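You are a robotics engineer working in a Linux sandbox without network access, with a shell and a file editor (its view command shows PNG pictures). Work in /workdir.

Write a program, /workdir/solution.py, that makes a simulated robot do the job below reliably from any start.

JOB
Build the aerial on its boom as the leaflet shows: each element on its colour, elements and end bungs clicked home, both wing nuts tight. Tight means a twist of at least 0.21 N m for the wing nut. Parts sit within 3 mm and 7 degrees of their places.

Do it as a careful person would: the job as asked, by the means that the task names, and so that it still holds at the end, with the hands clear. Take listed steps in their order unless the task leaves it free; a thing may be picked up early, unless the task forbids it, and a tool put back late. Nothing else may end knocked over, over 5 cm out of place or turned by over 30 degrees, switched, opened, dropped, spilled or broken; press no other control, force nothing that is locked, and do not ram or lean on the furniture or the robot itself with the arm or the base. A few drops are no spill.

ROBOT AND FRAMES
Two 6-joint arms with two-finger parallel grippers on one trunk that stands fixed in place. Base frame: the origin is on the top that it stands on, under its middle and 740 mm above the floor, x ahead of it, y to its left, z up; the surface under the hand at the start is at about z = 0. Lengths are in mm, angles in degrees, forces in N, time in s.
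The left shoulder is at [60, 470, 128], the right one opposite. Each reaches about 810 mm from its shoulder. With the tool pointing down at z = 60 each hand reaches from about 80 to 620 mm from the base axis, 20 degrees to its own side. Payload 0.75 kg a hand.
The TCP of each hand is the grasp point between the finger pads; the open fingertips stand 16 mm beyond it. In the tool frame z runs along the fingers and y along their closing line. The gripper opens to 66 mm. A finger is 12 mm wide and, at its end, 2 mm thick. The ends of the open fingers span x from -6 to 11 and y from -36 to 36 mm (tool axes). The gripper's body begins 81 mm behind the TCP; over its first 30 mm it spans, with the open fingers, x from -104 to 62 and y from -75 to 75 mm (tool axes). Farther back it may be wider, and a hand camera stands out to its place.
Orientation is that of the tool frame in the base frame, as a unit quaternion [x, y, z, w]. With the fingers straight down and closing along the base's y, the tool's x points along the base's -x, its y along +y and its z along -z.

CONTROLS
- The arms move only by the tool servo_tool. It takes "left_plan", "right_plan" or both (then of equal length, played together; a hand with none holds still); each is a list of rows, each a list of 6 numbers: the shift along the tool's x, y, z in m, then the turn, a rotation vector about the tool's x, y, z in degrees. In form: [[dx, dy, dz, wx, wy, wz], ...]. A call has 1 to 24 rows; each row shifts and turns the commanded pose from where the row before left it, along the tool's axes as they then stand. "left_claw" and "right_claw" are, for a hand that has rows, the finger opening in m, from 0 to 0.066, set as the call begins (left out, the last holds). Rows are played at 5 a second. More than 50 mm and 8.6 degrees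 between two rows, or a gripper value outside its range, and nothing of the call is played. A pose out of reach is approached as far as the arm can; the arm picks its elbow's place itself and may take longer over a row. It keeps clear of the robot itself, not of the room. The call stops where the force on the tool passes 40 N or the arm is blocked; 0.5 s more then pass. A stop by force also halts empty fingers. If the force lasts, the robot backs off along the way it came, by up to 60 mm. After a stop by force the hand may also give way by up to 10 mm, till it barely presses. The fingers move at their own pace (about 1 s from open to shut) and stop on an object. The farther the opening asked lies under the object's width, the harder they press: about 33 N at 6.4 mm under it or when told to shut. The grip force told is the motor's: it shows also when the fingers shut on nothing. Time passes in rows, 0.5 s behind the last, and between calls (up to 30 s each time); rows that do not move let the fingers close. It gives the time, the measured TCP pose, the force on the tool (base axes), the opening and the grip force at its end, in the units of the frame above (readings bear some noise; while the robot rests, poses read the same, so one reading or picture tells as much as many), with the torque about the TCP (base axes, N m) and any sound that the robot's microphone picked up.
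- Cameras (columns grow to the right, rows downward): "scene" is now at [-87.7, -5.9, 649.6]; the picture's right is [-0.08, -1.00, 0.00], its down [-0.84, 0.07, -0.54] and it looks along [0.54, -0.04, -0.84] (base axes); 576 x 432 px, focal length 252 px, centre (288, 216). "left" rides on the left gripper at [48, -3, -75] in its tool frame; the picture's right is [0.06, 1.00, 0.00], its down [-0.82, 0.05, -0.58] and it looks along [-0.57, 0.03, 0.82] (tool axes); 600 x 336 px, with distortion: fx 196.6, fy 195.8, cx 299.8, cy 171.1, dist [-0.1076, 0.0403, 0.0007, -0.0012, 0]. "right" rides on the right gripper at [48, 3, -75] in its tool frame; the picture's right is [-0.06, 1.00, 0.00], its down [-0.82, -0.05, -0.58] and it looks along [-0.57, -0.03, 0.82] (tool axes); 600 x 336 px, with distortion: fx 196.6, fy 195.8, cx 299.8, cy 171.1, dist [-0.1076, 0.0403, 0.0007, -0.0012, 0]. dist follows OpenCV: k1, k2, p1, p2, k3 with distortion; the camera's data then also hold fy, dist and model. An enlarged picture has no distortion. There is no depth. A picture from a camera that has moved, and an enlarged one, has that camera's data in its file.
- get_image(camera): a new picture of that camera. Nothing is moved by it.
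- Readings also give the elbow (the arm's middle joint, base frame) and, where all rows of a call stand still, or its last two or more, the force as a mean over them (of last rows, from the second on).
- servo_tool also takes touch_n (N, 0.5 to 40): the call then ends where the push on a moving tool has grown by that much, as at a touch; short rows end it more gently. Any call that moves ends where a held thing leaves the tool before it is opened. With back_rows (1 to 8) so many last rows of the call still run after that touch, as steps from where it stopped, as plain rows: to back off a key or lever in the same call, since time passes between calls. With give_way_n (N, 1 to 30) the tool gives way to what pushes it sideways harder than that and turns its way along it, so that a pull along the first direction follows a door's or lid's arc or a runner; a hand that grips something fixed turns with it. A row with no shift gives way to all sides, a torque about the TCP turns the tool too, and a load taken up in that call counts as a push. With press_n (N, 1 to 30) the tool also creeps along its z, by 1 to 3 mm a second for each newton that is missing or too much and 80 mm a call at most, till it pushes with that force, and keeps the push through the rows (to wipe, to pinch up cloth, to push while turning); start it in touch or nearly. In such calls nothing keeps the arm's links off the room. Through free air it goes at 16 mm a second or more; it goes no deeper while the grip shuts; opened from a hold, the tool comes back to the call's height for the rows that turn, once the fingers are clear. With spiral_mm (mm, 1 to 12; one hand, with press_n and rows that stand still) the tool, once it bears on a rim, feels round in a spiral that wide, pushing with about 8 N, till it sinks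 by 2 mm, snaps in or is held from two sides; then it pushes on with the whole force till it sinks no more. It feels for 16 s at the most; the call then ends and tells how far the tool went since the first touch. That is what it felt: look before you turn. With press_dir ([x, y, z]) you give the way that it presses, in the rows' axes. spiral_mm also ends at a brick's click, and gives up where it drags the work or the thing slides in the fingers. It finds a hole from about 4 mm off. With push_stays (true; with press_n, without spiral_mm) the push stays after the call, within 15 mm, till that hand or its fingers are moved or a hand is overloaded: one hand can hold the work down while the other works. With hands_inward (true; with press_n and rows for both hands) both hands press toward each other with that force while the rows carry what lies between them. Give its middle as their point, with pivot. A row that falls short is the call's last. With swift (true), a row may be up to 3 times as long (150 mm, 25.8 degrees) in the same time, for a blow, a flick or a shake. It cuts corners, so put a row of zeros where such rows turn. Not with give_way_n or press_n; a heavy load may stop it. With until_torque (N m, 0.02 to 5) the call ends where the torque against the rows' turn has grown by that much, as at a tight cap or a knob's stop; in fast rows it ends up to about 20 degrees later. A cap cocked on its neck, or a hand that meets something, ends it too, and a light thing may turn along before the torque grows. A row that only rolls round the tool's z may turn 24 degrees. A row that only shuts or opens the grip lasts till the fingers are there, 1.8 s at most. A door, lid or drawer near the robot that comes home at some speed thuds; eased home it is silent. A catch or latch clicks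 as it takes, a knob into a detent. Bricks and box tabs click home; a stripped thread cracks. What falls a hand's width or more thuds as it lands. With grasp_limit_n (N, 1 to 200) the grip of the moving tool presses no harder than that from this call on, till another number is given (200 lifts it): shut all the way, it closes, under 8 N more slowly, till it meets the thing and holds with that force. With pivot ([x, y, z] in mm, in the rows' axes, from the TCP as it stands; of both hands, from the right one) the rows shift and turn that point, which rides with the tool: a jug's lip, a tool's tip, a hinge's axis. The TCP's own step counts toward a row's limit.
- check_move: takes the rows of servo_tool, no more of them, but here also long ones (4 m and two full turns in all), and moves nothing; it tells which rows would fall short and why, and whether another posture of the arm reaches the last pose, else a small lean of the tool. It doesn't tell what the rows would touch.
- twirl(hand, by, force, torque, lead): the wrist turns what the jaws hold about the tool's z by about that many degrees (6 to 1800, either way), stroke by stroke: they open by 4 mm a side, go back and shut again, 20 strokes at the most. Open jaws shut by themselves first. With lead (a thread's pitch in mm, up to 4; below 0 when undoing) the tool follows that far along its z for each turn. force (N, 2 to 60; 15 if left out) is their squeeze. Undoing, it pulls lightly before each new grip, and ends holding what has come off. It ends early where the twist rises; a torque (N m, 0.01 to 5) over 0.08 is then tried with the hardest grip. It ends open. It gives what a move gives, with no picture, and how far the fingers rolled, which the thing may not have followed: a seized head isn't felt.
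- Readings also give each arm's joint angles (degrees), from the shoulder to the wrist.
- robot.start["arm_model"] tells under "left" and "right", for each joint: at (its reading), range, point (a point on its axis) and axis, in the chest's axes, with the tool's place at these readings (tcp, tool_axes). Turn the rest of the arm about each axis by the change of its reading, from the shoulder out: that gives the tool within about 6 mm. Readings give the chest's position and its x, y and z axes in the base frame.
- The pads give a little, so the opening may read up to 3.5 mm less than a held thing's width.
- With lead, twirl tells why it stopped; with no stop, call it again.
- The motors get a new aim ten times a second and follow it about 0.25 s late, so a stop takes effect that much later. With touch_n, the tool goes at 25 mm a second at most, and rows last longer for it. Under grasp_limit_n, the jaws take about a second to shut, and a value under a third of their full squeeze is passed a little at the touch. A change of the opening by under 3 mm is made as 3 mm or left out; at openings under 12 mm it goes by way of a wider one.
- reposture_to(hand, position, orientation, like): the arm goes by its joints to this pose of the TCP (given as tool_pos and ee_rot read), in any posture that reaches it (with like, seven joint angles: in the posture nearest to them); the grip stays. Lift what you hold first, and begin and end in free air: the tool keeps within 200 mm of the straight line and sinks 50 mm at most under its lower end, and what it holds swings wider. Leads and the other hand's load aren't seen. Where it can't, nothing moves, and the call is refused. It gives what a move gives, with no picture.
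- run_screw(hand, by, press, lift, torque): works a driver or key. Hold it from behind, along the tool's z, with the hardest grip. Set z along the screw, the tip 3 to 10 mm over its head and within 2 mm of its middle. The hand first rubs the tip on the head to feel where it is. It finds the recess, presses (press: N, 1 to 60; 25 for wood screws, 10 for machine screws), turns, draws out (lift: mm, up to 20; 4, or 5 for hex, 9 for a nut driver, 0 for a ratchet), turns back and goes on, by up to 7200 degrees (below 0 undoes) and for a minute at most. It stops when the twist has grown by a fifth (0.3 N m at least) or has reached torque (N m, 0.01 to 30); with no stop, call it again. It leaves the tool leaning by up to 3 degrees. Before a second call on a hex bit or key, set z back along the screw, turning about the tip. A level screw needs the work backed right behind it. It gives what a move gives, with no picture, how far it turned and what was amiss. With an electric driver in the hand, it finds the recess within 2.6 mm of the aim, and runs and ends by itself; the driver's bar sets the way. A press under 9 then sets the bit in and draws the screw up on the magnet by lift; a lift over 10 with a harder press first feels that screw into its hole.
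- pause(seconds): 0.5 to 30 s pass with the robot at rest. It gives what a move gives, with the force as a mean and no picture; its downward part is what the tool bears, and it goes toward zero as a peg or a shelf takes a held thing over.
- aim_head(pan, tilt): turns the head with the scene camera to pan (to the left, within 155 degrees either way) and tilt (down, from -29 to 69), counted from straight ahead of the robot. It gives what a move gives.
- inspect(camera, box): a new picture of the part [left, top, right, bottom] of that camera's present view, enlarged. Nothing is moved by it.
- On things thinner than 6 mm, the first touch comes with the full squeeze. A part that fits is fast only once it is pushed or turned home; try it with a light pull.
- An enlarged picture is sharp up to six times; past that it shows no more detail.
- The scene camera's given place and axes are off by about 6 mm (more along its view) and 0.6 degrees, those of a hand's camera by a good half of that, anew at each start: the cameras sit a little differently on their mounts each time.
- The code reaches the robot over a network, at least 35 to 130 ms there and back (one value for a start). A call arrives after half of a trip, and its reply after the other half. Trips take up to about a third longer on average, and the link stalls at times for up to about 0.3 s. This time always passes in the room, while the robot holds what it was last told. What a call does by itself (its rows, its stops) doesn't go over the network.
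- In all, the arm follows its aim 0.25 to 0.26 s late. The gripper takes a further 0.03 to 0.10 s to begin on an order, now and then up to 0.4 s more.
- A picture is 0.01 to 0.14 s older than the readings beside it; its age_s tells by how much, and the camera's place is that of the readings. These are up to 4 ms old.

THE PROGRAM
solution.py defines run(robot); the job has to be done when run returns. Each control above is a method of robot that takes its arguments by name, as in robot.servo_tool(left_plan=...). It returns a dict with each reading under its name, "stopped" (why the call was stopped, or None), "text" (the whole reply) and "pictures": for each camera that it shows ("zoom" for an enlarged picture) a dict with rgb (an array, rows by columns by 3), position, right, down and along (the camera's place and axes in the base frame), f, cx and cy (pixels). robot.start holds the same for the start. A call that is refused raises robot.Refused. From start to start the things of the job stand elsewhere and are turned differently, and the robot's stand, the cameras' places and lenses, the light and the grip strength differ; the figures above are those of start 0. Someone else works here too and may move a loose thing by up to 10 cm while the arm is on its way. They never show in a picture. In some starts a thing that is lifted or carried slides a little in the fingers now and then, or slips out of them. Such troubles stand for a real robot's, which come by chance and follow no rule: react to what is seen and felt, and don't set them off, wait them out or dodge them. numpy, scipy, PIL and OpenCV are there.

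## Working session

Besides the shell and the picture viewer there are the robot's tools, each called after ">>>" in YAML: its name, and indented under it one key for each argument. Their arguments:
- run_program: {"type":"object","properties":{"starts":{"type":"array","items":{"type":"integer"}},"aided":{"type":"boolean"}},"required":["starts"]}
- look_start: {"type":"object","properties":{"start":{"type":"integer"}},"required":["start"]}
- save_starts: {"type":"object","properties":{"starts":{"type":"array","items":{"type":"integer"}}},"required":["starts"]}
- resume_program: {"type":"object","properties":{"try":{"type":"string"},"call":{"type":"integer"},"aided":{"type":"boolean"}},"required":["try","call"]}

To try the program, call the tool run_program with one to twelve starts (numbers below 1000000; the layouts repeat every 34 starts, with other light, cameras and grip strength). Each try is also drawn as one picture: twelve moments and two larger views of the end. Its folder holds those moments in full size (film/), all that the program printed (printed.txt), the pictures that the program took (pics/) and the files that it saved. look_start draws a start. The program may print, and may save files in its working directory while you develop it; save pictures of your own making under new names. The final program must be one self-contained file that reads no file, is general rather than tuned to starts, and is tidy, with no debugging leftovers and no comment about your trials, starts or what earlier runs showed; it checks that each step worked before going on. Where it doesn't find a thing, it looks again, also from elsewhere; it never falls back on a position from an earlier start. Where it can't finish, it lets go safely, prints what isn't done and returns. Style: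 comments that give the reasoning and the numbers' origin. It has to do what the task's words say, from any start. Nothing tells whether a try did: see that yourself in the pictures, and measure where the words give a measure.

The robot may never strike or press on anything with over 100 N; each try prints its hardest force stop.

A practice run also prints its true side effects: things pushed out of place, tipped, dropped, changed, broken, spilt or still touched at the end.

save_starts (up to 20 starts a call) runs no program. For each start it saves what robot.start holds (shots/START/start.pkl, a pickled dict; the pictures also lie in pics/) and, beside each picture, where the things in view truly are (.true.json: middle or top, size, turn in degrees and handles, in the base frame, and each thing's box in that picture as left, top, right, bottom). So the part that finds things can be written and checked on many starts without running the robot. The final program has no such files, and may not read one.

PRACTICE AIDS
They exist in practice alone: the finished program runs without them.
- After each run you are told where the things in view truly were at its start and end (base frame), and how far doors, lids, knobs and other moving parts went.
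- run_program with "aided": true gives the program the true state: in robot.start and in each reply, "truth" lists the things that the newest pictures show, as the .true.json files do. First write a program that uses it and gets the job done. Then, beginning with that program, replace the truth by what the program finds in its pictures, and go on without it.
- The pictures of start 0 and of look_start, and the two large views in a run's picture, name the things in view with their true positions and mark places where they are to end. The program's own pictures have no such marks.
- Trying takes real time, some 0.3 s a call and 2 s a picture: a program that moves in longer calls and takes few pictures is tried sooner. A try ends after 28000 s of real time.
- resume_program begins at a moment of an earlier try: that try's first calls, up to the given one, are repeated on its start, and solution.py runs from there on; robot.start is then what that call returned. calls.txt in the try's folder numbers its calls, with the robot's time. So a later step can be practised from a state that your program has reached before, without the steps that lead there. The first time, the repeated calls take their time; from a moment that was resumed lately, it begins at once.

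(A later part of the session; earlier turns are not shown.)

```bash
cd /workdir; cat src/70_bench.py src/65_survey.py
```

```text
# ---------------------------------------------------------------------------------------------
# The bench: what lies where, and how a hand looks at, takes and carries it
# ---------------------------------------------------------------------------------------------

SEEN = 0.38             # a hand's pictures bear out over 0.45 of a part's edges where it is


def leverage(offset):
    """Turns a small step of a body at one point into its step at a point `offset` from there."""
    lever = np.eye(6)
    lever[:3, 3:] = -np.radians(np.cross(np.eye(3), offset))
    return lever


def local_spread(pose, deviations):
    """Six deviations along and about a pose's own axes, as a covariance in base axes."""
    axes = np.kron(np.eye(2), pose[:3, :3])
    return axes @ np.diag(np.square(deviations)) @ axes.T


def locate_held(view, part, pose):
    """The fingers centre and square a part, but it may slide or swing between them, and a wing
    nut may rock and spin too. The wider search is made only if the narrower one leaves doubt."""
    tips, rock = view.tool @ shift(*FINGERTIPS - 5 * Z), max(1.5, part.kind.roll / 2)
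    spread = local_spread(view.tool, (3, 1, 3, rock, 4, rock))
    fit = refine([view], part.shape, pose, pose, spread, (20, 10, 5, 3))
    slight = [angle * Y for angle in (0, 6, -6, 12, -12, 20, -20)]
    wide = [angle * Y for angle in range(-80, 81, 10)]
    if part.kind.roll:
        slight += [12 * X, -12 * X] + [angle * Z for angle in (12, -12, 24, -24)]
        wide += itertools.product((-12, 0, 12), (-20, 0, 20), (-45, -30, -15, 15, 30, 45))
    for swings, reach in ((slight, 9), (wide, 22)):
        other = locate([view], part.shape, [tips @ turn(*swing) @ inv(tips) @ pose
                                            for swing in swings], (1.5, reach), spread, keep=6)
        if beats(other, fit, 0.05 + apart(pose, other.pose)[1] / 300):
            fit = other
        distance, angle = apart(pose, fit.pose)
        if fit.support > 0.6 and distance < 3 and angle < 4:
            break
    return fit


class Bench:
    def __init__(self, robot):
        self.robot, self.things = robot, all_things()
        self.arms, self.head = [Arm(robot, side) for side in ("left", "right")], Head(robot)
        self.parts = [thing for thing in self.things.values() if thing.home]
        self.boom, self.cradle = self.things["boom"], self.things["cradle"]
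        self.stand = joined([(self.boom.shape, np.eye(4)), (self.cradle.shape, np.eye(4))])

    def obstacles(self, *but, **options):
        but += tuple(arm.held for arm in self.arms)
        return Obstacles([thing for thing in self.things.values() if thing not in but], **options)

    def on_top(self, tip):
        """The topmost part on the stud with this tip, which can be taken off unless it is a nut."""
        stack = [part for part in self.parts
                 if part.on_stud and part.seat is not None and part.home.tip == tip]
        return [part for part in stack[-1:] if "nut" not in part.name]

    def other(self, arm):
        return self.arms[arm is self.arms[0]]

    # --- moving about ---

    def way_to(self, arm, goal, margins=(18, 10, 4), opening=0):
        """Joint angles that go up, over and down to `goal`, no higher than they must: what slips
        then falls less. Near the leaflet, the turning is done nearer to the robot."""
        obstacles, start = self.obstacles(), arm.pose
        opening = max(arm.opening, opening)

        def over(pose, height):
            """The pose at a height, drawn toward the shoulder if it is out of reach there."""
            inward = (arm.shoulder - pose)[:3, 3] * (1, 1, 0)
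            for share in np.arange(0, 0.3, 0.02):
                via = raised(shift(*share * inward) @ pose, max(0, height - pose[2, 3]))
                if leeway(arm.joints_for(via)) > -2:
                    break
            return via

        def free(path, margin):
            if leeway(np.array(path)).min() < -4:
                return False
            halfway = [(a + b) / 2 for a, b in zip(path, path[1:])]
            for tool in map(arm.pose_at, path + halfway):
                if not (obstacles.arm_clear(arm, tool, opening, margin, margin, strict=False)
                        and (arm.held is None
                             or obstacles.clear(arm.held.shape, tool @ arm.grip, margin, margin))):
                    return False
            return True

        for margin, back, height in itertools.product(margins, (0, 70, 140), range(60, 341, 35)):
            stops = [over(pose, height) for pose in (start, shift(-back) @ start,
                                                     shift(-back) @ goal, goal)]
            ends = arm.joints_for(np.array(stops))
            if np.isfinite(ends).all():
                across = [ends[0]] + [joints for a, b in zip(ends, ends[1:]) if (a != b).any()
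                                      for joints in arm.sweep(a, b)]
                rise, fall = arm.line(start, stops[0]), arm.line(stops[-1], goal)
                if free(across, margin) and free(rise[1:] + [ends[0]], 0.5) and free(fall, 0.5):
                    return rise + across[1:] + fall
        return None

    def travel(self, arm, goal, **options):
        path = self.way_to(arm, goal, opening=options.get("opening", 0))
        if path is None:
            raise Trouble("no clear way for the %s hand" % arm.side)
        arm.run_path(path, **options)

    def park(self, arm):
        """Out of the other arm's way and of the scene camera's view."""
        parked = shift(250, 470 * arm.sign, 300) @ DOWN
        if apart(arm.pose, parked)[0] > 40:
            self.travel(arm, parked)

    def call_on(self, arm):
        self.park(self.other(arm))
        arm.note(self.robot.pause(seconds=0.5))

    # --- looking with a hand ---

    def hide_behind(self, view, arm, *but):
        """Tells a view what may stand in front of the things it is to find."""
        view.blockers = [(Shape(finger_solids(arm.opening)), view.tool, 1.5)]
        for thing in self.things.values():
            pose = view.tool @ arm.grip if thing is arm.held else thing.pose
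            if thing not in but and pose is not None:
                distance = thing.shape.distance(carry(inv(pose), [view.eye, view.tool[:3, 3]]))
                if distance.min() < 150:
                    view.blockers.append((thing.shape, pose, 1.5 if thing.seat is None else 0.5))

    def calibrate(self, arm):
        """Finds the arm's errors from views of the boom, which stays the frame of reference.

        One wrist joint is usually off by 3 to 5 degrees and the shoulder by up to 10 mm; once
        these are known, the readings hold to about 1 mm and 0.3 degrees."""
        stiffness = np.diag(1 / np.square([1, 1, 1, 3, 3, 3, 9, 9, 4, .4, .4, .1, 1, 1, 1, .3, .3, .3]))
        stand = self.stand

        def rates(joints):
            pose = arm.pose_at(joints)
            return np.array([gap(pose, arm.pose_at(joints, arm.errors + 0.01 * step)) / 0.01
                             for step in np.eye(18)]).T

        def measure(view, search):
            """The tool's true pose as this view tells it, and the weight of that."""
            view.tool = arm.pose_at(view.joints)
            view.frame = view.tool @ arm.mount
            self.hide_behind(view, arm, self.boom, self.cradle)
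            about = shift(*view.tool[:3, 3])
            if search:
                fit = locate([view], stand, [about @ turn(z=yaw) @ inv(about) @ self.boom.pose
                                             for yaw in np.arange(-6, 6.1, 1.5)],
                             20, (10, 10, 10, 3, 3, 3))
            else:
                fit = refine([view], stand, self.boom.pose, self.boom.pose, (4, 4, 4, 1, 1, 1))
            if not search: debug_view(view, [(stand, fit.pose)], 'calib %.2f' % fit.support) #DBG
            lever = leverage(carry(fit.pose, stand.middle) - about[:3, 3])
            scatter = np.linalg.inv(lever.T @ fit.weight @ lever + 1e-6 * np.eye(6))
            weight = np.linalg.inv(scatter + np.diag([.4, .4, .4, .15, .15, .15]) ** 2)
            return view.joints, self.boom.pose @ inv(fit.pose) @ view.tool, weight * (fit.support > 0.4)

        def solve(sightings):
            for round_ in range(6):
                normal, pull = stiffness.copy(), -stiffness @ arm.errors
                for joints, tool, weight in sightings:
                    miss, rate = gap(arm.pose_at(joints), tool), rates(joints)
                    weight = weight / (1 + (round_ > 0) * miss @ weight @ miss / 15)
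                    normal += rate.T @ weight @ rate
                    pull += rate.T @ weight @ miss
                arm.errors = arm.errors + np.linalg.solve(normal, pull)

        self.call_on(arm)
        obstacles, stations = self.obstacles(), []
        for x, yaw, lean in itertools.product(range(-220, 221, 55), range(0, 360, 45), (0, 35, -35)):
            tool = self.boom.pose @ shift(x, 0, BOOM_TOP) @ turn(z=yaw) @ DOWN @ turn(y=lean)
            tool = tool @ shift(-15, 0, -85)
            joints = arm.joints_for(tool)
            if leeway(joints) > 8 and obstacles.arm_clear(arm, tool, 66, 25, 70):
                stations.append((tool, rates(joints) / np.array([[1, 1, 1, .3, .3, .3]]).T))
        known, views, sightings = stiffness.copy(), [], []
        for count in range(7):
            # Each next station is the one that tells most about what is still unknown.
            stations.sort(key=lambda s: -np.linalg.slogdet(known + s[1].T @ s[1])[1])
            for tool, rate in stations:
                path = self.way_to(arm, tool, margins=(22,))
                if path is not None:
                    break
            else:
                raise Trouble("the %s hand can't get over the boom" % arm.side)
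            known += rate.T @ rate
            arm.run_path(path)
            if count == 0:
                arm.calibrate_mount()
            views.append(arm.picture([130, 10, 470, 200]))
            sightings.append(measure(views[-1], True))
            solve(sightings)
        sightings = [measure(view, False) for view in views]
        solve(sightings)
        print('calib', arm.side, arm.errors, [gap(arm.pose_at(j), t).round(1) for j, t, w in sightings], [bool(w.any()) for j,t,w in sightings]) #DBG
        if sum(weight.any() for _, _, weight in sightings) < 4:
            raise Trouble("the %s hand can't make out the boom" % arm.side)

    def spot(self, arm, part, reach=12.0):
        """Finds a part on the table in this hand's picture and keeps its pose; False if it can't."""
        low, high = np.maximum(part.shape.low, -45), np.minimum(part.shape.high, 90)
        view = arm.picture_of(carry(part.pose, box(*zip(low - reach, high + reach))))
        self.hide_behind(view, arm, part)
        fit = locate([view], part.shape, [part.pose], reach, part.spread)
        if fit.support < 0.6:
            other = recognise(view, part, carry(part.pose, part.kind.core.mean(0)), reach)
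            fit = other if beats(other, fit, 0.2) else fit
        debug_view(view, [(part.shape, fit.pose)], 'spot %s %.2f' % (part.name, fit.support)); print('  spot', part.name, round(fit.support, 2), gap(part.pose, part.kind.nearest(fit.pose, part.pose))) #DBG
        if fit.support > SEEN:
            part.pose = part.kind.nearest(fit.pose, part.pose)
        return fit.support > SEEN

    def check_grip(self, arm):
        """Finds the held part in the fingers; False if it can't be made out. In a shadow, chance
        edges behind it may fit as well as it does, so a wide swing has to show more clearly."""
        part = arm.held
        if arm.empty:
            raise Trouble("the %s has slipped out" % part.name)
        view = arm.picture_of(carry(arm.pose, box(70, 70, (-25, 45))))
        self.hide_behind(view, arm, part)
        fit = locate_held(view, part, view.tool @ arm.grip)
        debug_view(view, [(part.shape, fit.pose)], 'grip %s %.2f' % (part.name, fit.support)); print('  grip', part.name, round(fit.support, 2), gap(arm.grip, inv(view.tool) @ fit.pose), arm.opening) #DBG
        seen = fit.support > (SEEN if apart(view.tool @ arm.grip, fit.pose)[1] < 15 else 0.5)
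        if seen:
            arm.grip = inv(view.tool) @ fit.pose
        return seen

    # --- taking and putting down ---

    def take(self, move, part):
        arm, hold = move.arm, move.hold
        part.pose, way = move.taken, hold.tool
        part.tries[arm, id(hold)] += 1
        self.call_on(arm)
        self.travel(arm, part.pose @ way @ shift(z=-LOOK_BACK), opening=hold.width + PLAY)
        for back in (20, 0):
            if not self.spot(arm, part, 18 if back else 4):
                part.lose(mirage=True)
                raise Trouble("the %s is not where it was" % part.name)
            moved, turned = apart(move.taken, part.pose)
            if moved > 25 or turned > 12 + part.kind.roll:
                raise Trouble("the %s lies otherwise than it seemed" % part.name)
            goal = raised(part.pose @ way, headroom(part.pose @ way, arm.opening)) @ shift(z=-back)
            arm.move(goal, 8.0)
            arm.settle(goal, 1.5 if back else 0.8, 3.0 if back else 1.0)
        arm.open_to(hold.width - 3 if hold.use == "drag" else 0)
        print('  closed', arm.opening, hold.width, gap(goal, arm.pose)) #DBG
        if not hold.width - 5 < arm.opening < hold.width + 3:
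            arm.open_to(hold.width + PLAY)
            arm.move(arm.pose @ shift(z=-LOOK_BACK))
            raise Trouble("the fingers missed the %s" % part.name)
        tool, obstacles = arm.pose, self.obstacles(part)
        arm.held, arm.grip, arm.width = part, inv(way), arm.opening
        ways = obstacles.ways_out(part, hold.use != "drag")
        way = obstacles.way_out(arm, tool, hold.width, itertools.islice(ways, 40))
        if way is None:
            self.let_go(arm)
            raise Trouble("the %s is hemmed in" % part.name)
        arm.run_path([arm.joints_for(motion @ tool) for motion in way])
        part.tries.clear()
        part.mirages, part.fallen = [], False
        if hold.use == "drag":
            self.let_go(arm)
        else:
            self.check_grip(arm)

    def let_go(self, arm, back=LOOK_BACK):
        part, arm.held = arm.held, None
        part.pose = arm.pose @ arm.grip
        arm.open_to(arm.opening + 10)
        arm.move(arm.pose @ shift(z=-back), 10.0)

    def put_down(self, arm, place):
        part = arm.held
        self.travel(arm, raised(place, 45) @ inv(arm.grip))
        self.check_grip(arm)
        tool = place @ inv(arm.grip)
        tool = raised(tool, max(1.0, headroom(tool, arm.opening + 10)))
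        arm.move(tool, 8.0)
        arm.settle(tool, 2.0, 1.2, strict=False)
        self.let_go(arm)
        part.pose = place
        self.spot(arm, part)


# ---------------------------------------------------------------------------------------------
# Searching: patches of colour tell where a part may be, its edges whether and how it lies there
# ---------------------------------------------------------------------------------------------

# log(red / green) and log(blue / green), less those of the table. Taken so, they stay within
# 0.1 whatever the light and the camera, except that glare takes them up to 40% toward grey.
HUES = {"table": (0, 0), "grey": (-0.15, 0.17), "yellow": (0.03, -0.85), "orange": (0.39, -0.47),
        "red": (0.87, 0.08), "green": (-0.8, -0.34), "blue": (-0.52, 0.73)}
HUE_OF = {"brass": "yellow", "steel": "grey", "white": "grey", "black": "grey"}
# What the arms can reach of the table, in patches that each make a picture of 1 mm a pixel.
PATCHES = [box(xs, ys, (0, 20)) for xs in ((-40, 310), (270, 700))
           for ys in ((-740, -300), (-340, 120), (80, 540))]
TABLE_GRID = np.array(list(itertools.product(range(0, 701, 10), range(-620, 461, 10), [0.0])))


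def paint_masks(view):
    """For each paint, which pixels have it."""
    logs = np.log(cv2.GaussianBlur(view.rgb.astype(np.float32), (0, 0), 1) + 8)
    tones = np.dstack([logs[..., 0] - logs[..., 1], logs[..., 2] - logs[..., 1], logs.mean(2)])
    columns, rows = view.project(TABLE_GRID[view.shows(TABLE_GRID)]).astype(int).T
    tones -= np.median(tones[rows, columns], 0)
    hues = np.array(list(HUES.values()), np.float32)
    paled = np.vstack([hues[:2], 0.7 * hues[2:] + 0.3 * hues[1]])
    nearest = np.argmin([((tones[..., :2] - hue) ** 2).sum(2) for hue in (*hues, *paled)], 0)
    masks = {hue: nearest % len(hues) == k for k, hue in enumerate(HUES)}
    masks.update({paint: masks[hue] for paint, hue in HUE_OF.items()})
    masks.update(white=masks["grey"] & (tones[..., 2] > 0.1),
                 black=masks["grey"] & (tones[..., 2] < -0.4))
    return {paint: mask.astype(np.float32) for paint, mask in masks.items()}


def patches_of(views, paint, height=10.0):
    """Places where a paint fills most of a square of 11 mm amid the table, the fullest first."""
    found = []
    for view in views:
        view.masks = view.masks or paint_masks(view)
        side = max(3, round(11 * view.scale(view.on_plane(view.size / 2, height))))
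        full = cv2.GaussianBlur(cv2.blur(view.masks[paint], (side, side)), (0, 0), side / 3)
        amid = cv2.blur(view.masks["table"], (7 * side, 7 * side)) > 0.25
        peak = full >= cv2.dilate(full, np.ones((2 * side, 2 * side)))
        rows, columns = np.nonzero(peak & amid & (full > 0.35))
        points = view.on_plane(np.column_stack([columns, rows]), height)
        shown = view.shows(points, border=side)
        found += zip(full[rows, columns][shown], points[shown])
    kept = []
    for _, point in sorted(found, key=lambda patch: -patch[0]):
        within = any(((point > patch.min(0)) & (point < patch.max(0)))[:2].all() for patch in PATCHES)
        if within and all(np.linalg.norm(point - other) > 14 for other in kept):
            kept.append(point)
    return kept


def painted_share(views, part, pose):
    """How much of the part's main solid, were it at this pose, has the hue it should have.

    None if less than half of it would be in sight."""
    points, paint, samples = carry(pose, part.kind.core), part.shape.paints[0], []
    for view in views:
        view.masks = view.masks or paint_masks(view)
        columns, rows = view.project(points[view.shows(points)]).astype(int).T
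        samples.append(view.masks[HUE_OF.get(paint, paint)][rows, columns])
    samples = max(samples, key=len)
    return samples.mean() if len(samples) > len(points) / 2 else None


def recognise(view, part, point, reach=5):
    """Tries a part in every way it can rest, with its main solid where a patch was seen."""
    kind, guesses = part.kind, []
    step = np.clip(np.degrees(7 / kind.shape.radius), 4, 15)      # 7 mm at its ends
    for rest in part.rests:
        span = 360 / (len(kind.alike) if abs(rest[2, 2]) > 0.9 else 1)
        for yaw in np.arange(0, span, step):
            pose = turn(z=yaw) @ rest
            body = carry(pose, kind.core.mean(0))
            at = view.on_plane(view.project(point), body[2])
            guesses.append(shift(*at - body) @ pose)
    reach += 0.4 * np.ptp(kind.core, axis=0).max()
    fit = locate([view], part.shape, guesses, reach, part.spread, keep=8 + len(guesses) // 100,
                 restarts=0)
    # With its turn known, a second look sorts out the near ties between parallel edges.
    again = locate([view], part.shape, [fit.pose if part.fallen else laid_flat(fit.pose, kind)], 14,
                   part.spread, restarts=2 * (fit.support > 0.25))
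    return best([fit, again])


def laid_flat(pose, kind=None):
    """The nearest pose that rests on the table."""
    rests = [np.eye(4)] if kind is None else [r @ way for r in kind.rests for way in kind.alike]
    rest = max(rests, key=lambda rest: rest[2, :3] @ pose[2, :3])
    about = pose[:3, :3] @ rest[:3, :3].T
    flat = turn(z=np.degrees(np.arctan2(about[1, 0] - about[0, 1], about[0, 0] + about[1, 1]))) @ rest
    middle = np.zeros(3) if kind is None else kind.shape.middle
    return shift(*(carry(pose, middle) - carry(flat, middle))[:2]) @ flat


class Head:
    """The scene camera. `error` is how it sits on its mount, which the boom shows."""

    def __init__(self, robot):
        self.robot, self.error, self.lens = robot, np.eye(4), None

    def aim(self, pan, tilt):
        self.robot.aim_head(pan=pan, tilt=tilt)
        self.lens = self.robot.get_image(camera="scene")["pictures"]["scene"]

    def picture_of(self, points):
        box = framing(self.lens, View(self.lens).frame @ self.error, points)
        view = View(self.robot.inspect(camera="scene", box=box)["pictures"]["zoom"])
        view.frame = view.frame @ self.error
        view.blockers = [(ROBOT_FEET, np.eye(4), 0.0)]
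        return view


def find_boom(head, views, stand):
    """The pose of the boom in its cradle, found by the row of its bands."""
    colours = ("red", "yellow", "green", "blue")
    rows = []
    for points in itertools.product(*(patches_of(views, c, 41.0)[:5] for c in colours)):
        run = points[-1] - points[0]
        pose = shift(*points[0][:2]) @ turn(z=np.degrees(np.arctan2(run[1], run[0])))
        pose = pose @ shift(-BANDS["red"])
        misses = carry(pose, [(BANDS[c], 0, 41) for c in colours]) - points
        rows.append((np.linalg.norm(misses, axis=1).max(), pose))
    miss, pose = min(rows, key=lambda row: row[0], default=(np.inf, None))
    if miss > 15:
        return None
    view = head.picture_of(carry(pose, box(540, 120, (0, 90))))
    # The boom lies anywhere on the table; the camera is off by 6 mm and 0.6 degrees.
    lever = leverage(carry(pose, stand.middle) - view.eye)
    spread = (lever @ np.diag(np.square((6, 6, 8, .6, .6, .6))) @ lever.T
              + np.diag(np.square((10, 10, 0, 0, 0, 3))))
    guesses = [pose @ shift(70) @ turn(z=yaw) @ shift(-70) for yaw in np.arange(-4, 4.1, 1)]
    fit = locate([view], stand, guesses, 10, spread)
    debug_view(view, [(stand, fit.pose)], 'stand %.2f' % fit.support); print('stand', fit.support, gap(laid_flat(fit.pose), fit.pose)) #DBG
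    if fit.support < 0.35:
        return None
    correction = inv(view.frame) @ laid_flat(fit.pose) @ inv(fit.pose) @ view.frame
    head.error = head.error @ correction
    for other in views:
        other.frame = other.frame @ correction
    return laid_flat(fit.pose)


def find_leaflet(head, leaflet):
    """The leaflet is where its front would be white all along its foot, with table round that."""
    view = head.picture_of(box((380, 760), (-450, 350), (0, 280)))
    masks = paint_masks(view)
    poses = np.array([shift(x, y) @ turn(z=yaw) for x in range(440, 761, 10)
                      for y in range(-400, 301, 14) for yaw in range(-30, 31, 3)])
    score = 0
    for paint, inset in (("white", 12), ("table", -12)):
        rim = [(y, inset) for y in range(-195, 196, 30)]
        rim += [(s * (210 - inset), z) for s in SIDES for z in range(15, 76, 15)]
        rim = np.array([(96 * (z / 265 - 1), y, z, 1) for y, z in rim])
        pixels = view.project((poses[:, :3] @ rim.T).transpose(0, 2, 1))
        columns, rows = np.clip(pixels, 0, view.size - 1).astype(int).T
        score = score + cv2.GaussianBlur(masks[paint], (0, 0), 3)[rows, columns].mean(0) / 2
    pose = poses[np.argmax(score)]
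    fit = refine([view], leaflet.shape, pose, pose, (8, 8, 1, .2, .2, 2), (12, 6, 3))
    debug_view(view, [(leaflet.shape, fit.pose)], 'leaflet %.2f' % fit.support); print('leaflet', round(score.max(), 2), round(fit.support, 2), fit.pose[:2, 3], gap(pose, fit.pose)) #DBG
    return laid_flat(fit.pose) if score.max() > 0.7 else None


def search(camera, views, wanted, others):
    """Looks for the `wanted` parts among the patches that `others` don't account for."""
    known = [(thing.shape, thing.pose) for thing in others if thing.pose is not None]

    def accounted_for(point):
        return any(shape.hides(carry(inv(pose), [point]), carry(inv(pose), views[0].eye), 4.0)[0]
                   for shape, pose in known)

    def on_table(point, radius):
        """Whether there is table all round; the clutter beyond its edge has shapes of any kind."""
        round_it = ring(point * (1, 1, 0), UP, radius, 32)
        round_it = round_it[[not accounted_for(other) for other in round_it]]
        view = max(views, key=lambda view: view.shows(round_it).sum())
        columns, rows = view.project(round_it[view.shows(round_it)]).astype(int).T
        return view.masks["table"][rows, columns].sum() >= 0.6 * len(rows)

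    # A bit of a large part can look like a small one, and a bung like a wing nut.
    for part in sorted(wanted, key=lambda part: ("nut" in part.name, -part.shape.radius)):
        likeliest, top_score = None, 0.36       # true fits score over 0.45, chance ones under 0.3
        points = patches_of(views, part.shape.paints[0])
        if part.last_seen is not None:          # what is moved or dropped doesn't go far
            points.sort(key=lambda point: np.linalg.norm(point - part.last_seen))
        for point in points:
            if (accounted_for(point) or part.shape.radius < 40 and not on_table(point, 36)
                    or part.fallen and np.linalg.norm((point - part.last_seen)[:2]) > 220
                    or any(np.linalg.norm(point - other) < 20 for other in part.mirages)):
                continue
            size = 2 * min(part.shape.radius + 15, 110)
            view = camera.picture_of(point + box(size, size, (-10, part.shape.high[2])))
            view.blockers += [(shape, pose, 1.5) for shape, pose in known]
            fit = recognise(view, part, point)
            score = fit.support * (painted_share([view], part, fit.pose) or 0)
            debug_view(view, [(part.shape, fit.pose)], '%s %.2f %.2f' % (part.name, fit.support, score)); print('  search', part.name, point[:2].round(), round(fit.support, 2), round(score, 2)) #DBG
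            if score > top_score:
                likeliest, top_score = fit.pose, score
            if score > (0.45 if part.fallen else 0.55):
                break
        if likeliest is None:
            continue
        known.append((part.shape, likeliest))
        part.pose = likeliest
        if not part.fallen:                     # the table tells the depth better than the picture
            pixel = views[0].project(part.middle)
            part.pose = laid_flat(likeliest, part.kind)
            part.pose = shift(*views[0].on_plane(pixel, part.middle[2]) - part.middle) @ part.pose
```

```bash
cd /workdir; cat src/30_parts.py src/60_plan.py
```

```text
# ---------------------------------------------------------------------------------------------
# The parts, measured from close pictures. Each has its origin under its hole (or its middle),
# z up and x along the boom, as it sits when the aerial is built.
# ---------------------------------------------------------------------------------------------

SIDES = (1, -1)
UP = (0, 0, 1)
ELEMENT_LENGTHS = {"red": 176, "yellow": 164, "green": 152, "blue": 140, "white": 128}

# The boom's origin is on the table under its middle; x points to the white band.
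BOOM_END, BOOM_TOP, BOOM_AXIS = 240.0, 45.0, 37.5
BANDS = {colour: -1.0 + 47.25 * k for k, colour in enumerate(ELEMENT_LENGTHS)}
LONG_STUD, SHORT_STUD = (-69.4, 83.0), (-183.2, 60.0)         # x, and the height of the tip


def element_shape(colour):
    half = ELEMENT_LENGTHS[colour] / 2
    solids = [(box(18, 22, (13.5, 24), 1.0), colour), (box(18, 22, (9, 13.5), 0.3), colour),
              (rod((0, 8 - half, 18.6), (0, half - 8, 18.6), 3), "rod")]
    for s in SIDES:
        leg = [(s * 11, 0), (s * 11, 9), (s * 8, 9), (s * 8, 2), (s * 9.5, 0)]
        solids += [(plate(leg, 0, (-9, 9)), colour),
                   (rod((0, s * (half - 8), 18.6), (0, s * half, 18.6), 3.2), colour)]
    return Shape(solids, [(ring((0, 0, 9), UP, 3.1), (0, 0, -1))])


def nut_shape():
    wing = np.array([(6, 2.45), (12, 5), (16.5, 13.1), (14.5, 18.1), (9.4, 17.6), (4.8, 9)])
    solids = [(rod((0, 0, 0), (0, 0, 9.1), 6.8, 24), "steel")]
    solids += [(plate(wing * (s, 1), 1, (-1.7, 1.7)), "steel") for s in SIDES]
    return Shape(solids, [(ring((0, 0, 0), UP, 3.9), (0, 0, -1)), (ring((0, 0, 9.1), UP, 2.9), UP)])


def bung_shape():
    """Unlike the others, this has its origin under its head, with the spigot along z."""
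    spigot = np.vstack([box(9.7, 9.7, (14, 22.2)), box(7.8, 7.8, (24.1, 24.2))[1::2]])
    return Shape([(box(17, 17, (0, 14), 1.5), "black"), (spigot, "black")])


def drilled_shape(width, height, paint):
    return Shape([(box(width, width, (0, height)), paint)], [(ring((0, 0, height), UP, 3.3), UP)])


def dipole_shape():
    solids = [(box(44, 44, (9, 13), 0.3), "black")]
    bend = np.radians(np.linspace(0, 180, 7))
    for s in SIDES:
        rib = [(s * 14, 13), (s * 16.6, 13), (s * 16.6, 18.1), (s * 14.8, 18.1)]
        solids += [(plate(rib, axis, (-12.1, 12.1)), "black") for axis in (0, 1)]
        solids += [(box(44, (s * 8.1, s * 11.1), (0, 9)), "black"),
                   (rod((s * 14.1, -97.5, 10), (s * 14.1, 97.5, 10), 3), "rod")]
        arc = np.c_[14.1 * np.cos(bend), s * (97.5 + 14.1 * np.sin(bend)), np.full(7, 10.0)]
        solids += [(rod(a, b, 3, 12), "rod") for a, b in zip(arc, arc[1:])]
    return Shape(solids, [(ring((0, 0, 13), UP, 3.4), UP)])


def reflector_shape():
    solids = [(box((-18, 50), 22, (9, 13.5)), "black"),
              (box((36.5, 46.5), 22, (13.5, 84), 1.0), "black")]
    solids += [(box((-18, 50), (s * 8, s * 11), (0, 9)), "black") for s in SIDES]
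    for z in (22, 50, 78):
        solids.append((rod((41.5, -118, z), (41.5, 118, z), 3), "rod"))
        solids += [(rod((41.5, s * 118, z), (41.5, s * 125, z), 3.2), "black") for s in SIDES]
    return Shape(solids, [(ring((0, 0, 13.5), UP, 3.3), UP)])


def stud_solid(x, tip):
    """Both are 5 mm thick. The long one ends in a dome, the short one in a chamfer."""
    dome = [(2.5, 2.5), (1.6, 2.3), (0.8, 1.8), (0.2, 1.0), (0, 0)]
    end = dome if (x, tip) == LONG_STUD else [(0.9, 2.5), (0, 1.6)]
    return np.vstack([ring((x, 0, tip - back), UP, radius)
                      for back, radius in [(tip - BOOM_TOP, 2.5)] + end]), "steel"


def boom_shape():
    solids = [(box(2 * BOOM_END, 15, (30, BOOM_TOP), 0.4), "steel"),
              stud_solid(*LONG_STUD), stud_solid(*SHORT_STUD)]
    for colour, x in BANDS.items():
        peg = np.vstack([rod((x, 0, BOOM_TOP), (x, 0, 47), 2.1), ring((x, 0, 49), UP, 1.3)])
        solids += [(box((x - 11.7, x + 11.7), 15.2, (29.9, 45.1)), colour), (peg, "steel")]
    mouth = 5.4 * np.array([(-1, -1), (1, -1), (1, 1), (-1, 1)]) + (0, BOOM_AXIS)
    return Shape(solids, [(plate(mouth, 0, (s * BOOM_END,)), (s, 0, 0)) for s in SIDES])


def cradle_shape():
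    solids = [(box(450, 23.5, (0, 9.5), 1.0), "wood")]
    for s in SIDES:
        solids.append((box((s * 208, s * 224), 60, (0, 30), 1.0), "wood"))
        solids += [(box((s * 208, s * 224), (k * 9, k * 18), (30, 42)), "wood") for k in SIDES]
    return Shape(solids)


def finger_solids(opening):
    """In the tool's frame: wedges whose tips, 10 mm wide, stand 16.5 mm beyond the TCP."""
    def section(side, z, xs, ys):
        return [(x, side * (opening / 2 + y), z) for x in xs for y in ys]
    return [(section(s, 16.5, (-2.6, 7.3), (0.1, 2)) + section(s, -53.4, (-27, 21), (6.9, 33.8)),
             "black") for s in SIDES]


@functools.cache
def hand_shape(opening):
    """The whole gripper, for keeping clear. All but the fingers has 4 mm added, as a small error
    of tilt counts for more back there."""
    root = [(-34, -58), (-27, -42), (29, -42), (36, -58), (26, -81), (-26, -81)]
    housing = [(-36, -108), (-83, -84), (-104, -94), (-110, -122), (-72, -146), (-36, -139)]
    camera = [(34, -80), (55, -68), (69, -84), (55, -103), (34, -98)]
    body = [plate(root, 1, (s * (opening / 2 + 3), s * (opening / 2 + 36))) for s in SIDES]
    body += [box((-40, 37), 158, (-132, -77)), plate(housing, 1, (-28, 28)),
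             plate(camera, 1, (-20, 20)), box((-44, 58), 90, (-240, -128))]
    return Shape(finger_solids(opening) + [(points, "black") for points in body])


def leaflet_shape():
    """A folded card that stands on the table, its front toward -x."""
    return Shape([(plate([(-96, 0), (96, 0), (0, 265)], 1, (-210, 210)), "white")])


# A hold is the tool's pose in the part's frame, and the width that the fingers close on.
# `use` is "mount" for the hold that fits the part, "move" for one that turns it over or hands
# it on, "free" for one that only gets it out of a tight place, and "drag" for one that does so
# along the table, being unsafe for lifting.
Hold = collections.namedtuple("Hold", "tool width use")
FINGERTIPS = (2.3, 0, 16.5)         # the middle between their ends, in the tool's frame
X, Y, Z = np.eye(3)


def holds(tips, closing, approach, width, use="move", leans=()):
    """Both ways round of a hold whose fingertips end at `tips`. Leant about the closing line,
    it also reaches parts that lie far out or under something."""
    approach = approach / np.linalg.norm(approach)
    for across, lean in itertools.product((closing, -closing), (0, *leans)):
        tool = shift(*tips)
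        tool[:3, :3] = np.column_stack([np.cross(across, approach), across, approach])
        tool = tool @ turn(*lean * Y * (across @ closing)) @ inv(shift(*FINGERTIPS))
        yield Hold(tool, width, "free" if lean and use != "drag" else use)


class Kind:
    """What parts of one sort share. `folds` is how many turns about z look alike, and `rests`
    are the turns that put each stable face down."""

    def __init__(self, shape, folds=1, rests=(turn(),), hold_lists=(), spacing=3.0, roll=0.0):
        self.shape, self.cloud, self.roll = shape, shape.cloud(spacing), roll
        main = Shape([(shape.solids[0], "")])
        self.core = main.middle + 0.7 * (main.cloud(4.0) - main.middle)
        self.alike = [turn(z=360 * k / folds) for k in range(folds)]
        self.holds = list(itertools.chain(*hold_lists))
        self.rests = [self.on_table(rest) for rest in rests]

    def on_table(self, pose):
        """The pose, turned like this one, that touches the table with its middle over the origin."""
        pose = shift(*-carry(pose, self.shape.middle)) @ pose
        return raised(pose, -carry(pose, self.shape.corners)[:, 2].min())

    def nearest(self, pose, like):
        """Of the poses that look the same as this one, the nearest to `like`."""
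        return min((pose @ way for way in self.alike), key=lambda other: apart(other, like)[1])


# A part is turned over by a slanted hold: taken with the hand leaning 45 degrees one way, it is
# put down with the hand leaning 45 degrees the other. Fingertips end 2 mm or more off the table.
LEANS = (18, -18, 32, -32)


def element_kind(colour):
    hold_lists = [holds((0, 0, 12), X, -Z, 18, "mount", LEANS),
                  holds((2.5, 0, 2), Y, -X - Z, 22), holds((-5, 0, 5.5), Y, -X, 22, leans=LEANS),
                  holds((-2, 0, 8), Y, Z - X, 22)]
    for along in (34, -34, 52, -52):
        hold_lists += [holds((-6, along, 18.6), Z, -X, 6, "free", (20, -20)),
                       holds((0, along, 11), X, -Z, 6, "free")]
    return Kind(element_shape(colour), 2, [turn(), turn(y=-90), turn(x=180)], hold_lists)


def nut_kind():
    """Pinched from tip to tip a wing nut rocks and shoots out. So it is mounted by its boss, and
    turned over by one wing, whose edges are parallel, 8.2 mm apart and 29 degrees off its axis."""
    hold_lists = [holds((0, 0, 2.5), Y, -Z, 13.6, "mount", LEANS)]
    up = turn(x=119.5)[2, :3]           # when it has tipped over on to the ends of its wings
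    for side in SIDES:
        across, _, along = turn(y=29 * side)[:3, :3].T
        middle, level = 3.95 * side * across, across - (across @ up) * up
        hold_lists += [holds(middle + 14.5 * along - 1.5 * Y, across, -Y - 1.15 * along, 8.2),
                       holds(middle + 16.5 * along - 3.5 * Y, across, -Y, 8.2, leans=LEANS),
                       holds(middle + 14.5 * along - 3 * up, level / np.linalg.norm(level), -up,
                             8.2, "free", (18, -18))]
    hold_lists.append(holds((0, -3.5, 10.5), X, -Y, 33, "drag", (20, -20, 35, -35, 48, -48)))
    # On its side it can roll 17 degrees either way before a wing touches the table. It can also
    # stand on the lower edge of one wing.
    rests = [turn()] + [turn(x=90) @ turn(z=roll) for roll in (0, 17, -17)]
    return Kind(nut_shape(), 2, rests + [turn(x=119.5), turn(y=44)], hold_lists, roll=12)


def bung_kind():
    return Kind(bung_shape(), 4, [turn(), turn(x=90)],
                [holds((0, -5, 7), X, -Y, 17, "mount", LEANS), holds((0, -2, 5.5), X, -Y - Z, 17),
                 holds((0, 0, 3.5), X, -Z, 17, leans=LEANS)])


def drilled_kind(width, height, paint):
    """These lie on a side only after a fall."""
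    return Kind(drilled_shape(width, height, paint), 4, [turn(), turn(x=90)],
                [holds((0, 0, 6), X, -Z, width, "mount", LEANS),
                 holds((0, 0, height / 3), X, -Y - Z, width),
                 holds((0, 0, height / 2), X, -Y, width, leans=LEANS)])


def dipole_kind():
    return Kind(dipole_shape(), 2, hold_lists=[holds((0, 0, 4), Y, -Z, 44, "mount", (18, -18)),
                                               holds((0, 0, 5), X, -Z, 44, "free", LEANS)])


def reflector_kind():
    """It is mounted by its upright. If it falls on its back, it is righted by its foot."""
    return Kind(reflector_shape(), 1, [turn(), turn(y=87.5)],
                [holds((41.5, 0, 62), X, -Z, 10, "mount", LEANS),
                 holds((12, 0, 6), Y, X - Z, 22, "free", (8, -8))])


# Where a part belongs: the poses in the boom's frame that will do, the height of the tip of the
# peg or stud that it goes over, and the height in the part at which the hole for that begins.
Home = collections.namedtuple("Home", "seats tip roof", defaults=(None, None))


class Thing:
    def __init__(self, name, kind, home=None):
        self.name, self.kind, self.shape, self.home = name, kind, kind.shape, home
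        self.on_stud = home is not None and home.tip in (LONG_STUD[1], SHORT_STUD[1])
        self.pose = None                # in the base frame; None while it is not found
        self.seat = None                # its pose in the boom's frame, once it is mounted
        self.done = False               # mounted, and tight if it is a nut
        self.last_seen = None           # where its middle was before it was lost
        self.fallen = False             # whether it may lie propped on something since then
        self.mirages = []               # places where it seemed to be, but a hand didn't see it
        self.tries = collections.Counter()      # of each grip, since it was last in a hand

    @property
    def middle(self):
        return carry(self.pose, self.shape.middle)

    @property
    def rests(self):
        if not self.fallen:
            return self.kind.rests
        return [self.kind.on_table(turn(x, y) @ rest) for rest in self.kind.rests
                for x, y in ((0, 0), (17, 0), (-17, 0), (10, 22), (-10, 22), (10, -22), (-10, -22))]

    def spread(self, pose):
        """How far it may be from a rough pose on the table; a round part can roll too."""
        axis = np.r_[0, 0, 0, pose[:3, 2]]
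        deviations = (12, 12, 20, 8, 8, 6) if self.fallen else (6, 6, 2, 1.5, 1.5, 6)
        return np.diag(np.square(deviations)) + self.kind.roll ** 2 * np.outer(axis, axis)

    def lose(self, mirage=False):
        """Only the long parts can catch on the boom if they fall."""
        self.fallen |= self.shape.radius > 40 and carry(self.pose, self.shape.corners)[:, 2].min() > 15
        self.last_seen, self.pose, self.seat, self.done = self.middle, None, None, False
        self.mirages += [self.last_seen] * mirage


def all_things():
    """The parts in the leaflet's order, then what stays where it is."""
    def part(name, kind, seat, *peg):
        return Thing(name, kind, Home([seat @ way for way in kind.alike], *peg))

    def on_stud(name, kind, stud, z, roof):
        return part(name, kind, shift(stud[0], 0, z), stud[1], roof)

    bung, nut = bung_kind(), nut_kind()
    things = [part(name, bung, shift(side * (BOOM_END + 14), 0, BOOM_AXIS) @ turn(y=-90 * side))
              for name, side in zip(("first bung", "second bung"), SIDES)]
    things += [part(colour + " element", element_kind(colour), shift(x, 0, 36), 49, 9)
               for colour, x in BANDS.items()]
    things += [on_stud("dipole", dipole_kind(), LONG_STUD, 36, 9),
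               on_stud("block", drilled_kind(26, 16.7, "brass"), LONG_STUD, 49, 0),
               on_stud("cover", drilled_kind(41, 21.8, "orange"), LONG_STUD, 49, 19),
               on_stud("reflector", reflector_kind(), SHORT_STUD, 36, 9)]
    # A nut slides 6.5 mm down its stud before the thread takes; its wings may stand any way.
    things += [Thing(name, nut, Home([shift(x, 0, tip - 6.5) @ turn(z=yaw)
                                      for yaw in range(0, 360, 45)], tip, 0))
               for name, (x, tip) in (("first nut", LONG_STUD), ("second nut", SHORT_STUD))]
    things += [Thing("boom", Kind(boom_shape())), Thing("cradle", Kind(cradle_shape())),
               Thing("leaflet", Kind(leaflet_shape(), spacing=8.0))]
    return {thing.name: thing for thing in things}


# ---------------------------------------------------------------------------------------------
# Planning: keeping clear of things, and the chain of holds that brings a part to its place
# ---------------------------------------------------------------------------------------------

LOOK_BACK = 45.0        # a part is looked at from this far back along the fingers
PLAY = 14.0             # the fingers open this much wider than what they take

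# The robot's own feet and the post of its head, from the scene picture. The post and the
# shoulders are made as thick as the space that check_move keeps the hands out of.
ROBOT_FEET = Shape([(rod((0, 0, 0), (0, 0, 30), 48), "black"),
                    (rod((0, 0, 0), (-60, 0, 400), 36), "black")]
                   + [(solid, "black") for y in (470, -470) for solid in (
                       rod((60, y, 0), (60, y, 10), 103), rod((60, y, 0), (60, y, 165), 85),
                       box((-150, 60), (y - 60, y + 60), (0, 80)))])
FEET_CLOUD = ROBOT_FEET.cloud(8.0)


def headroom(tool, opening):
    """How far a hand has to be raised from this pose to stay 1 mm above the table."""
    return max(0.0, 1.0 - carry(tool, hand_shape(round(opening)).corners)[:, 2].min())


class Obstacles:
    """The surfaces of some things and of the robot's feet, from a height up, as points."""

    def __init__(self, things, above=-99.0):
        clouds = [carry(thing.pose, thing.kind.cloud) for thing in things if thing.pose is not None]
        points = np.vstack(clouds + [FEET_CLOUD])
        points = points[points[:, 2] > above]
        self.points, self.tree = points[np.argsort(points[:, 1])], cKDTree(points)

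    def room(self, shape, pose, enough):
        """How far a shape is from the nearest of them, as far as `enough`."""
        corners = carry(pose, shape.corners)
        low, high = corners.min(0) - enough, corners.max(0) + enough
        near = self.points[slice(*np.searchsorted(self.points[:, 1], (low[1], high[1])))]
        near = carry(inv(pose), near[((near > low) & (near < high)).all(1)])
        near = near[((near > shape.low - enough) & (near < shape.high + enough)).all(1)]
        return shape.distance(near).min(initial=enough)

    def clear(self, shape, pose, margin, floor=0.0):
        """Whether a shape keeps `margin` from all of them, and stays over the height `floor`."""
        return (carry(pose, shape.corners)[:, 2].min() >= floor
                and self.room(shape, pose, margin + 0.1) >= margin)

    def arm_clear(self, arm, tool, opening, margin, floor=0.0, strict=True):
        """The same for a hand and its forearm, which is taken as 45 mm in radius."""
        joints = arm.joints_for(tool)
        if strict and leeway(joints) < 0:
            return False
        if not self.clear(hand_shape(round(opening)), tool, margin, floor):
            return False
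        elbow = carry(arm.shoulder @ turn(z=joints[0]) @ turn(y=joints[1]), UPPER_ARM)
        wrist = carry(tool, (0, 0, -WRIST_TO_TCP))
        return self.tree.query(np.linspace(wrist, elbow, 8)[:6])[0].min() > 45 + margin

    def can_take(self, arm, tool, hold, margin):
        """Whether the open hand can come in along its fingers to this pose, and rise from it
        without passing the wrist's singularity."""
        rise = np.array([raised(tool @ shift(z=-back), height)
                         for back in (0, LOOK_BACK) for height in (20, 45, 70)])
        if (arm.joints_for(rise)[:, 4] < JOINT_LOW[4] - 3).any():
            return False
        return all(self.arm_clear(arm, tool @ shift(z=-back), hold.width + PLAY, margin, -3.0)
                   for back in (0, 15, 30, LOOK_BACK))

    def ways_out(self, part, lifting=True):
        """The ways to lift a part, the shortest first: straight up, or first sideways from under
        the boom. Without `lifting` they end on the table, 30 mm clear of everything."""
        def room(motion):
            return self.room(part.shape, motion @ part.pose, 31)

        def step(x=0.0, y=0.0, z=0.0, yaw=0.0):
            return np.array([x, y, z, 0, 0, yaw])

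        # Raised by 8 mm, a rod that lay on the cradle's rail is midway between it and the boom.
        low = max((8, 4), key=lambda z: min(room(shift(z=z)), 3)) if lifting else 2
        margin = min(2, room(shift(z=low)) - 0.5)
        asides = [step(*carry(turn(z=angle), reach * X)[:2], low, yaw) for reach in range(0, 181, 20)
                  for angle in range(0, 360 if reach else 1, 20) for yaw in (0, 30, -30, 60, -60)]
        for aside in sorted(asides, key=lambda step: np.linalg.norm(step * (1, 1, 0, 0, 0, 3))):
            moved = aside[:2].any() or aside[5]
            rise = motions(part, aside, aside + step(z=60 - low)) if lifting else []
            if (all(room(motion) >= (5 if moved else margin) for motion in rise)
                    and (lifting or room(motions(part, aside, aside)[0]) > 30)):
                slide = motions(part, step(z=low), aside)
                if all(room(motion) >= margin for motion in slide):
                    yield [shift(z=low)] + slide + rise

    def way_out(self, arm, tool, opening, ways):
        """The first of these ways on which the arm is clear too, or None."""
        return next((way for way in ways if all(self.arm_clear(arm, motion @ tool, opening, 1, -9)
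                                                for motion in way[::-1])), None)


def motions(part, start, end):
    """The motions, 8 mm or 4 degrees apart, between two steps of a part about its middle."""
    middle = shift(*part.middle)
    count = int(max(np.linalg.norm((end - start)[:3]) / 8, abs(end - start)[5] / 4)) + 1
    return [nudge(middle, step) @ inv(middle) for step in np.linspace(start, end, count + 1)[1:]]


Move = collections.namedtuple("Move", "arm hold taken put")


class Route:
    """Finds the next move of a part: the arm, the hold, the part's pose as that hold sees it,
    and where on the table to put it down again (None if it can be mounted straight away).

    For a part that is put aside, `later` also has what will be in the way when its turn comes."""

    def __init__(self, arms, part, obstacles, margin, later=None):
        self.part, self.obstacles, self.margin, self.later = part, obstacles, margin, later
        self.grips = list(itertools.product(arms, part.kind.holds))
        self.around, self.ways = later or obstacles, itertools.islice(obstacles.ways_out(part), 40)
        self.places, self.known = None, {}

    def lay_out(self, goal, rests):
        """Places to put the part down, well inside the table's edges, the handiest first."""
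        grid = np.array(list(itertools.product(range(110, 501, 30), range(-500, 401, 30), [10.0])))
        room = self.around.tree.query(grid)[0]
        cost = (np.linalg.norm(grid - self.part.middle, axis=1)
                + 0.5 * np.linalg.norm(grid - goal[:3, 3], axis=1) - 4 * np.minimum(room, 90))
        turned = np.array([turn(z=yaw) @ rest for yaw in range(0, 360, 30) for rest in rests])
        spots = [shift(*grid[k, :2]) for k in np.argsort(cost) if room[k] > 35]
        self.places, self.known = (np.array(spots)[:, None] @ turned).reshape(-1, 4, 4), {}

    def reach(self, number):
        """For each place, and each way round of the part, whether this grip is handy there."""
        if number not in self.known:
            arm, hold = self.grips[number]
            tools = self.places[:, None] @ (np.array(self.part.kind.alike) @ hold.tool)
            handy = tools[..., 2, 2] < -0.6
            handy[handy] = leeway(arm.joints_for(tools[handy])) > 10
            self.known[number] = handy
        return self.known[number]

    def pose_for(self, number, k):
        """The part's pose at place k as this grip sees it; None if something is in the way."""
        arm, hold = self.grips[number]
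        for way in np.flatnonzero(self.reach(number)[k]):
            pose = self.places[k] @ self.part.kind.alike[way]
            if self.around.can_take(arm, pose @ hold.tool, hold, self.margin + 4):
                return pose
            self.reach(number)[k, way] = False
        return None

    def meeting(self, number, onward):
        """Where this grip can put the part down for one of the grips `onward` to take it."""
        shape = self.part.shape
        # A tall part has to leave room for what is carried past it, too.
        margin = 45 if shape.high[2] > 40 and self.later else 15
        either = np.any([self.reach(other).any(1) for other in onward], 0)
        for k in np.flatnonzero(self.reach(number).any(1) & either)[:600]:
            if all(self.around.clear(shape, raised(self.places[k], z), margin, -1)
                   for z in (0, 20, 40)):
                pose = self.pose_for(number, k)
                if pose is not None and any(self.pose_for(o, k) is not None for o in onward):
                    return pose
        return None

    def takings(self):
        """The grips that can take the part where it lies, the least strained first. One that has
        failed twice is passed over."""
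        found = []
        for (number, (arm, hold)), way in itertools.product(enumerate(self.grips),
                                                           self.part.kind.alike):
            tool = self.part.pose @ way @ hold.tool
            lift = headroom(tool, hold.width + PLAY)
            if (tool[2, 2] < -0.6 and lift < 2.5 and self.part.tries[arm, id(hold)] < 2
                    and self.obstacles.can_take(arm, raised(tool, lift), hold, self.margin)):
                ease = min(leeway(arm.joints_for(tool)), 25) - 100 * (hold.use == "free") - 20 * lift
                found.append((-ease, number, self.part.pose @ way))
        return [taking[1:] for taking in sorted(found, key=lambda taking: taking[0])]

    def liftable(self, number, pose):
        arm, hold = self.grips[number]
        self.ways, ways = itertools.tee(self.ways)
        return self.obstacles.way_out(arm, pose @ hold.tool, hold.width, ways) is not None

    def next_move(self, goal, can_mount):
        """Searches back from the grips that can mount the part, one putting-down at a time."""
        takings = self.takings()
        drags = [taking for taking in takings if self.grips[taking[0]][1].use == "drag"]
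        takings = [taking for taking in takings if self.grips[taking[0]][1].use != "drag"]
        onward = [number for number, (arm, hold) in enumerate(self.grips)
                  if hold.use == "mount" and can_mount(arm, inv(hold.tool))]
        for number, pose in takings:
            if number in onward and not self.later and self.liftable(number, pose):
                return Move(*self.grips[number], pose, None)
        self.lay_out(goal, self.part.kind.rests[:2])
        reached = set(onward)
        while takings and onward:
            for number, pose in takings:
                put = self.meeting(number, onward)
                if put is not None and self.liftable(number, pose):
                    return Move(*self.grips[number], pose, put)
            onward = [number for number, (_, hold) in enumerate(self.grips)
                      if hold.use in ("mount", "move") and number not in reached
                      and self.meeting(number, onward) is not None]
            reached.update(onward)
        for number, pose in drags if reached and not takings and self.margin < 3 else ():
            arm, hold = self.grips[number]
            way = self.obstacles.way_out(arm, pose @ hold.tool, hold.width,
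                                         self.obstacles.ways_out(self.part, lifting=False))
            if way is not None:
                return Move(arm, hold, pose, way[-1] @ pose)
        return None

    def place_for_held(self, arm):
        """Where the held part can be laid on a face, or else just be lowered as it hangs."""
        kind, held = self.part.kind, len(self.grips)
        onward = [number for number, (_, hold) in enumerate(self.grips)
                  if hold.use in ("mount", "move")]
        self.grips.append((arm, Hold(inv(arm.grip), arm.width, "move")))
        self.lay_out(self.part.pose, kind.rests[:2])
        place = self.meeting(held, onward)
        if place is None:
            hanging = kind.on_table(DOWN @ arm.grip)
            lift = headroom(hanging @ inv(arm.grip), arm.width + PLAY)
            self.lay_out(self.part.pose, [raised(hanging, lift)])
            place = self.meeting(held, [held])
        return place
```

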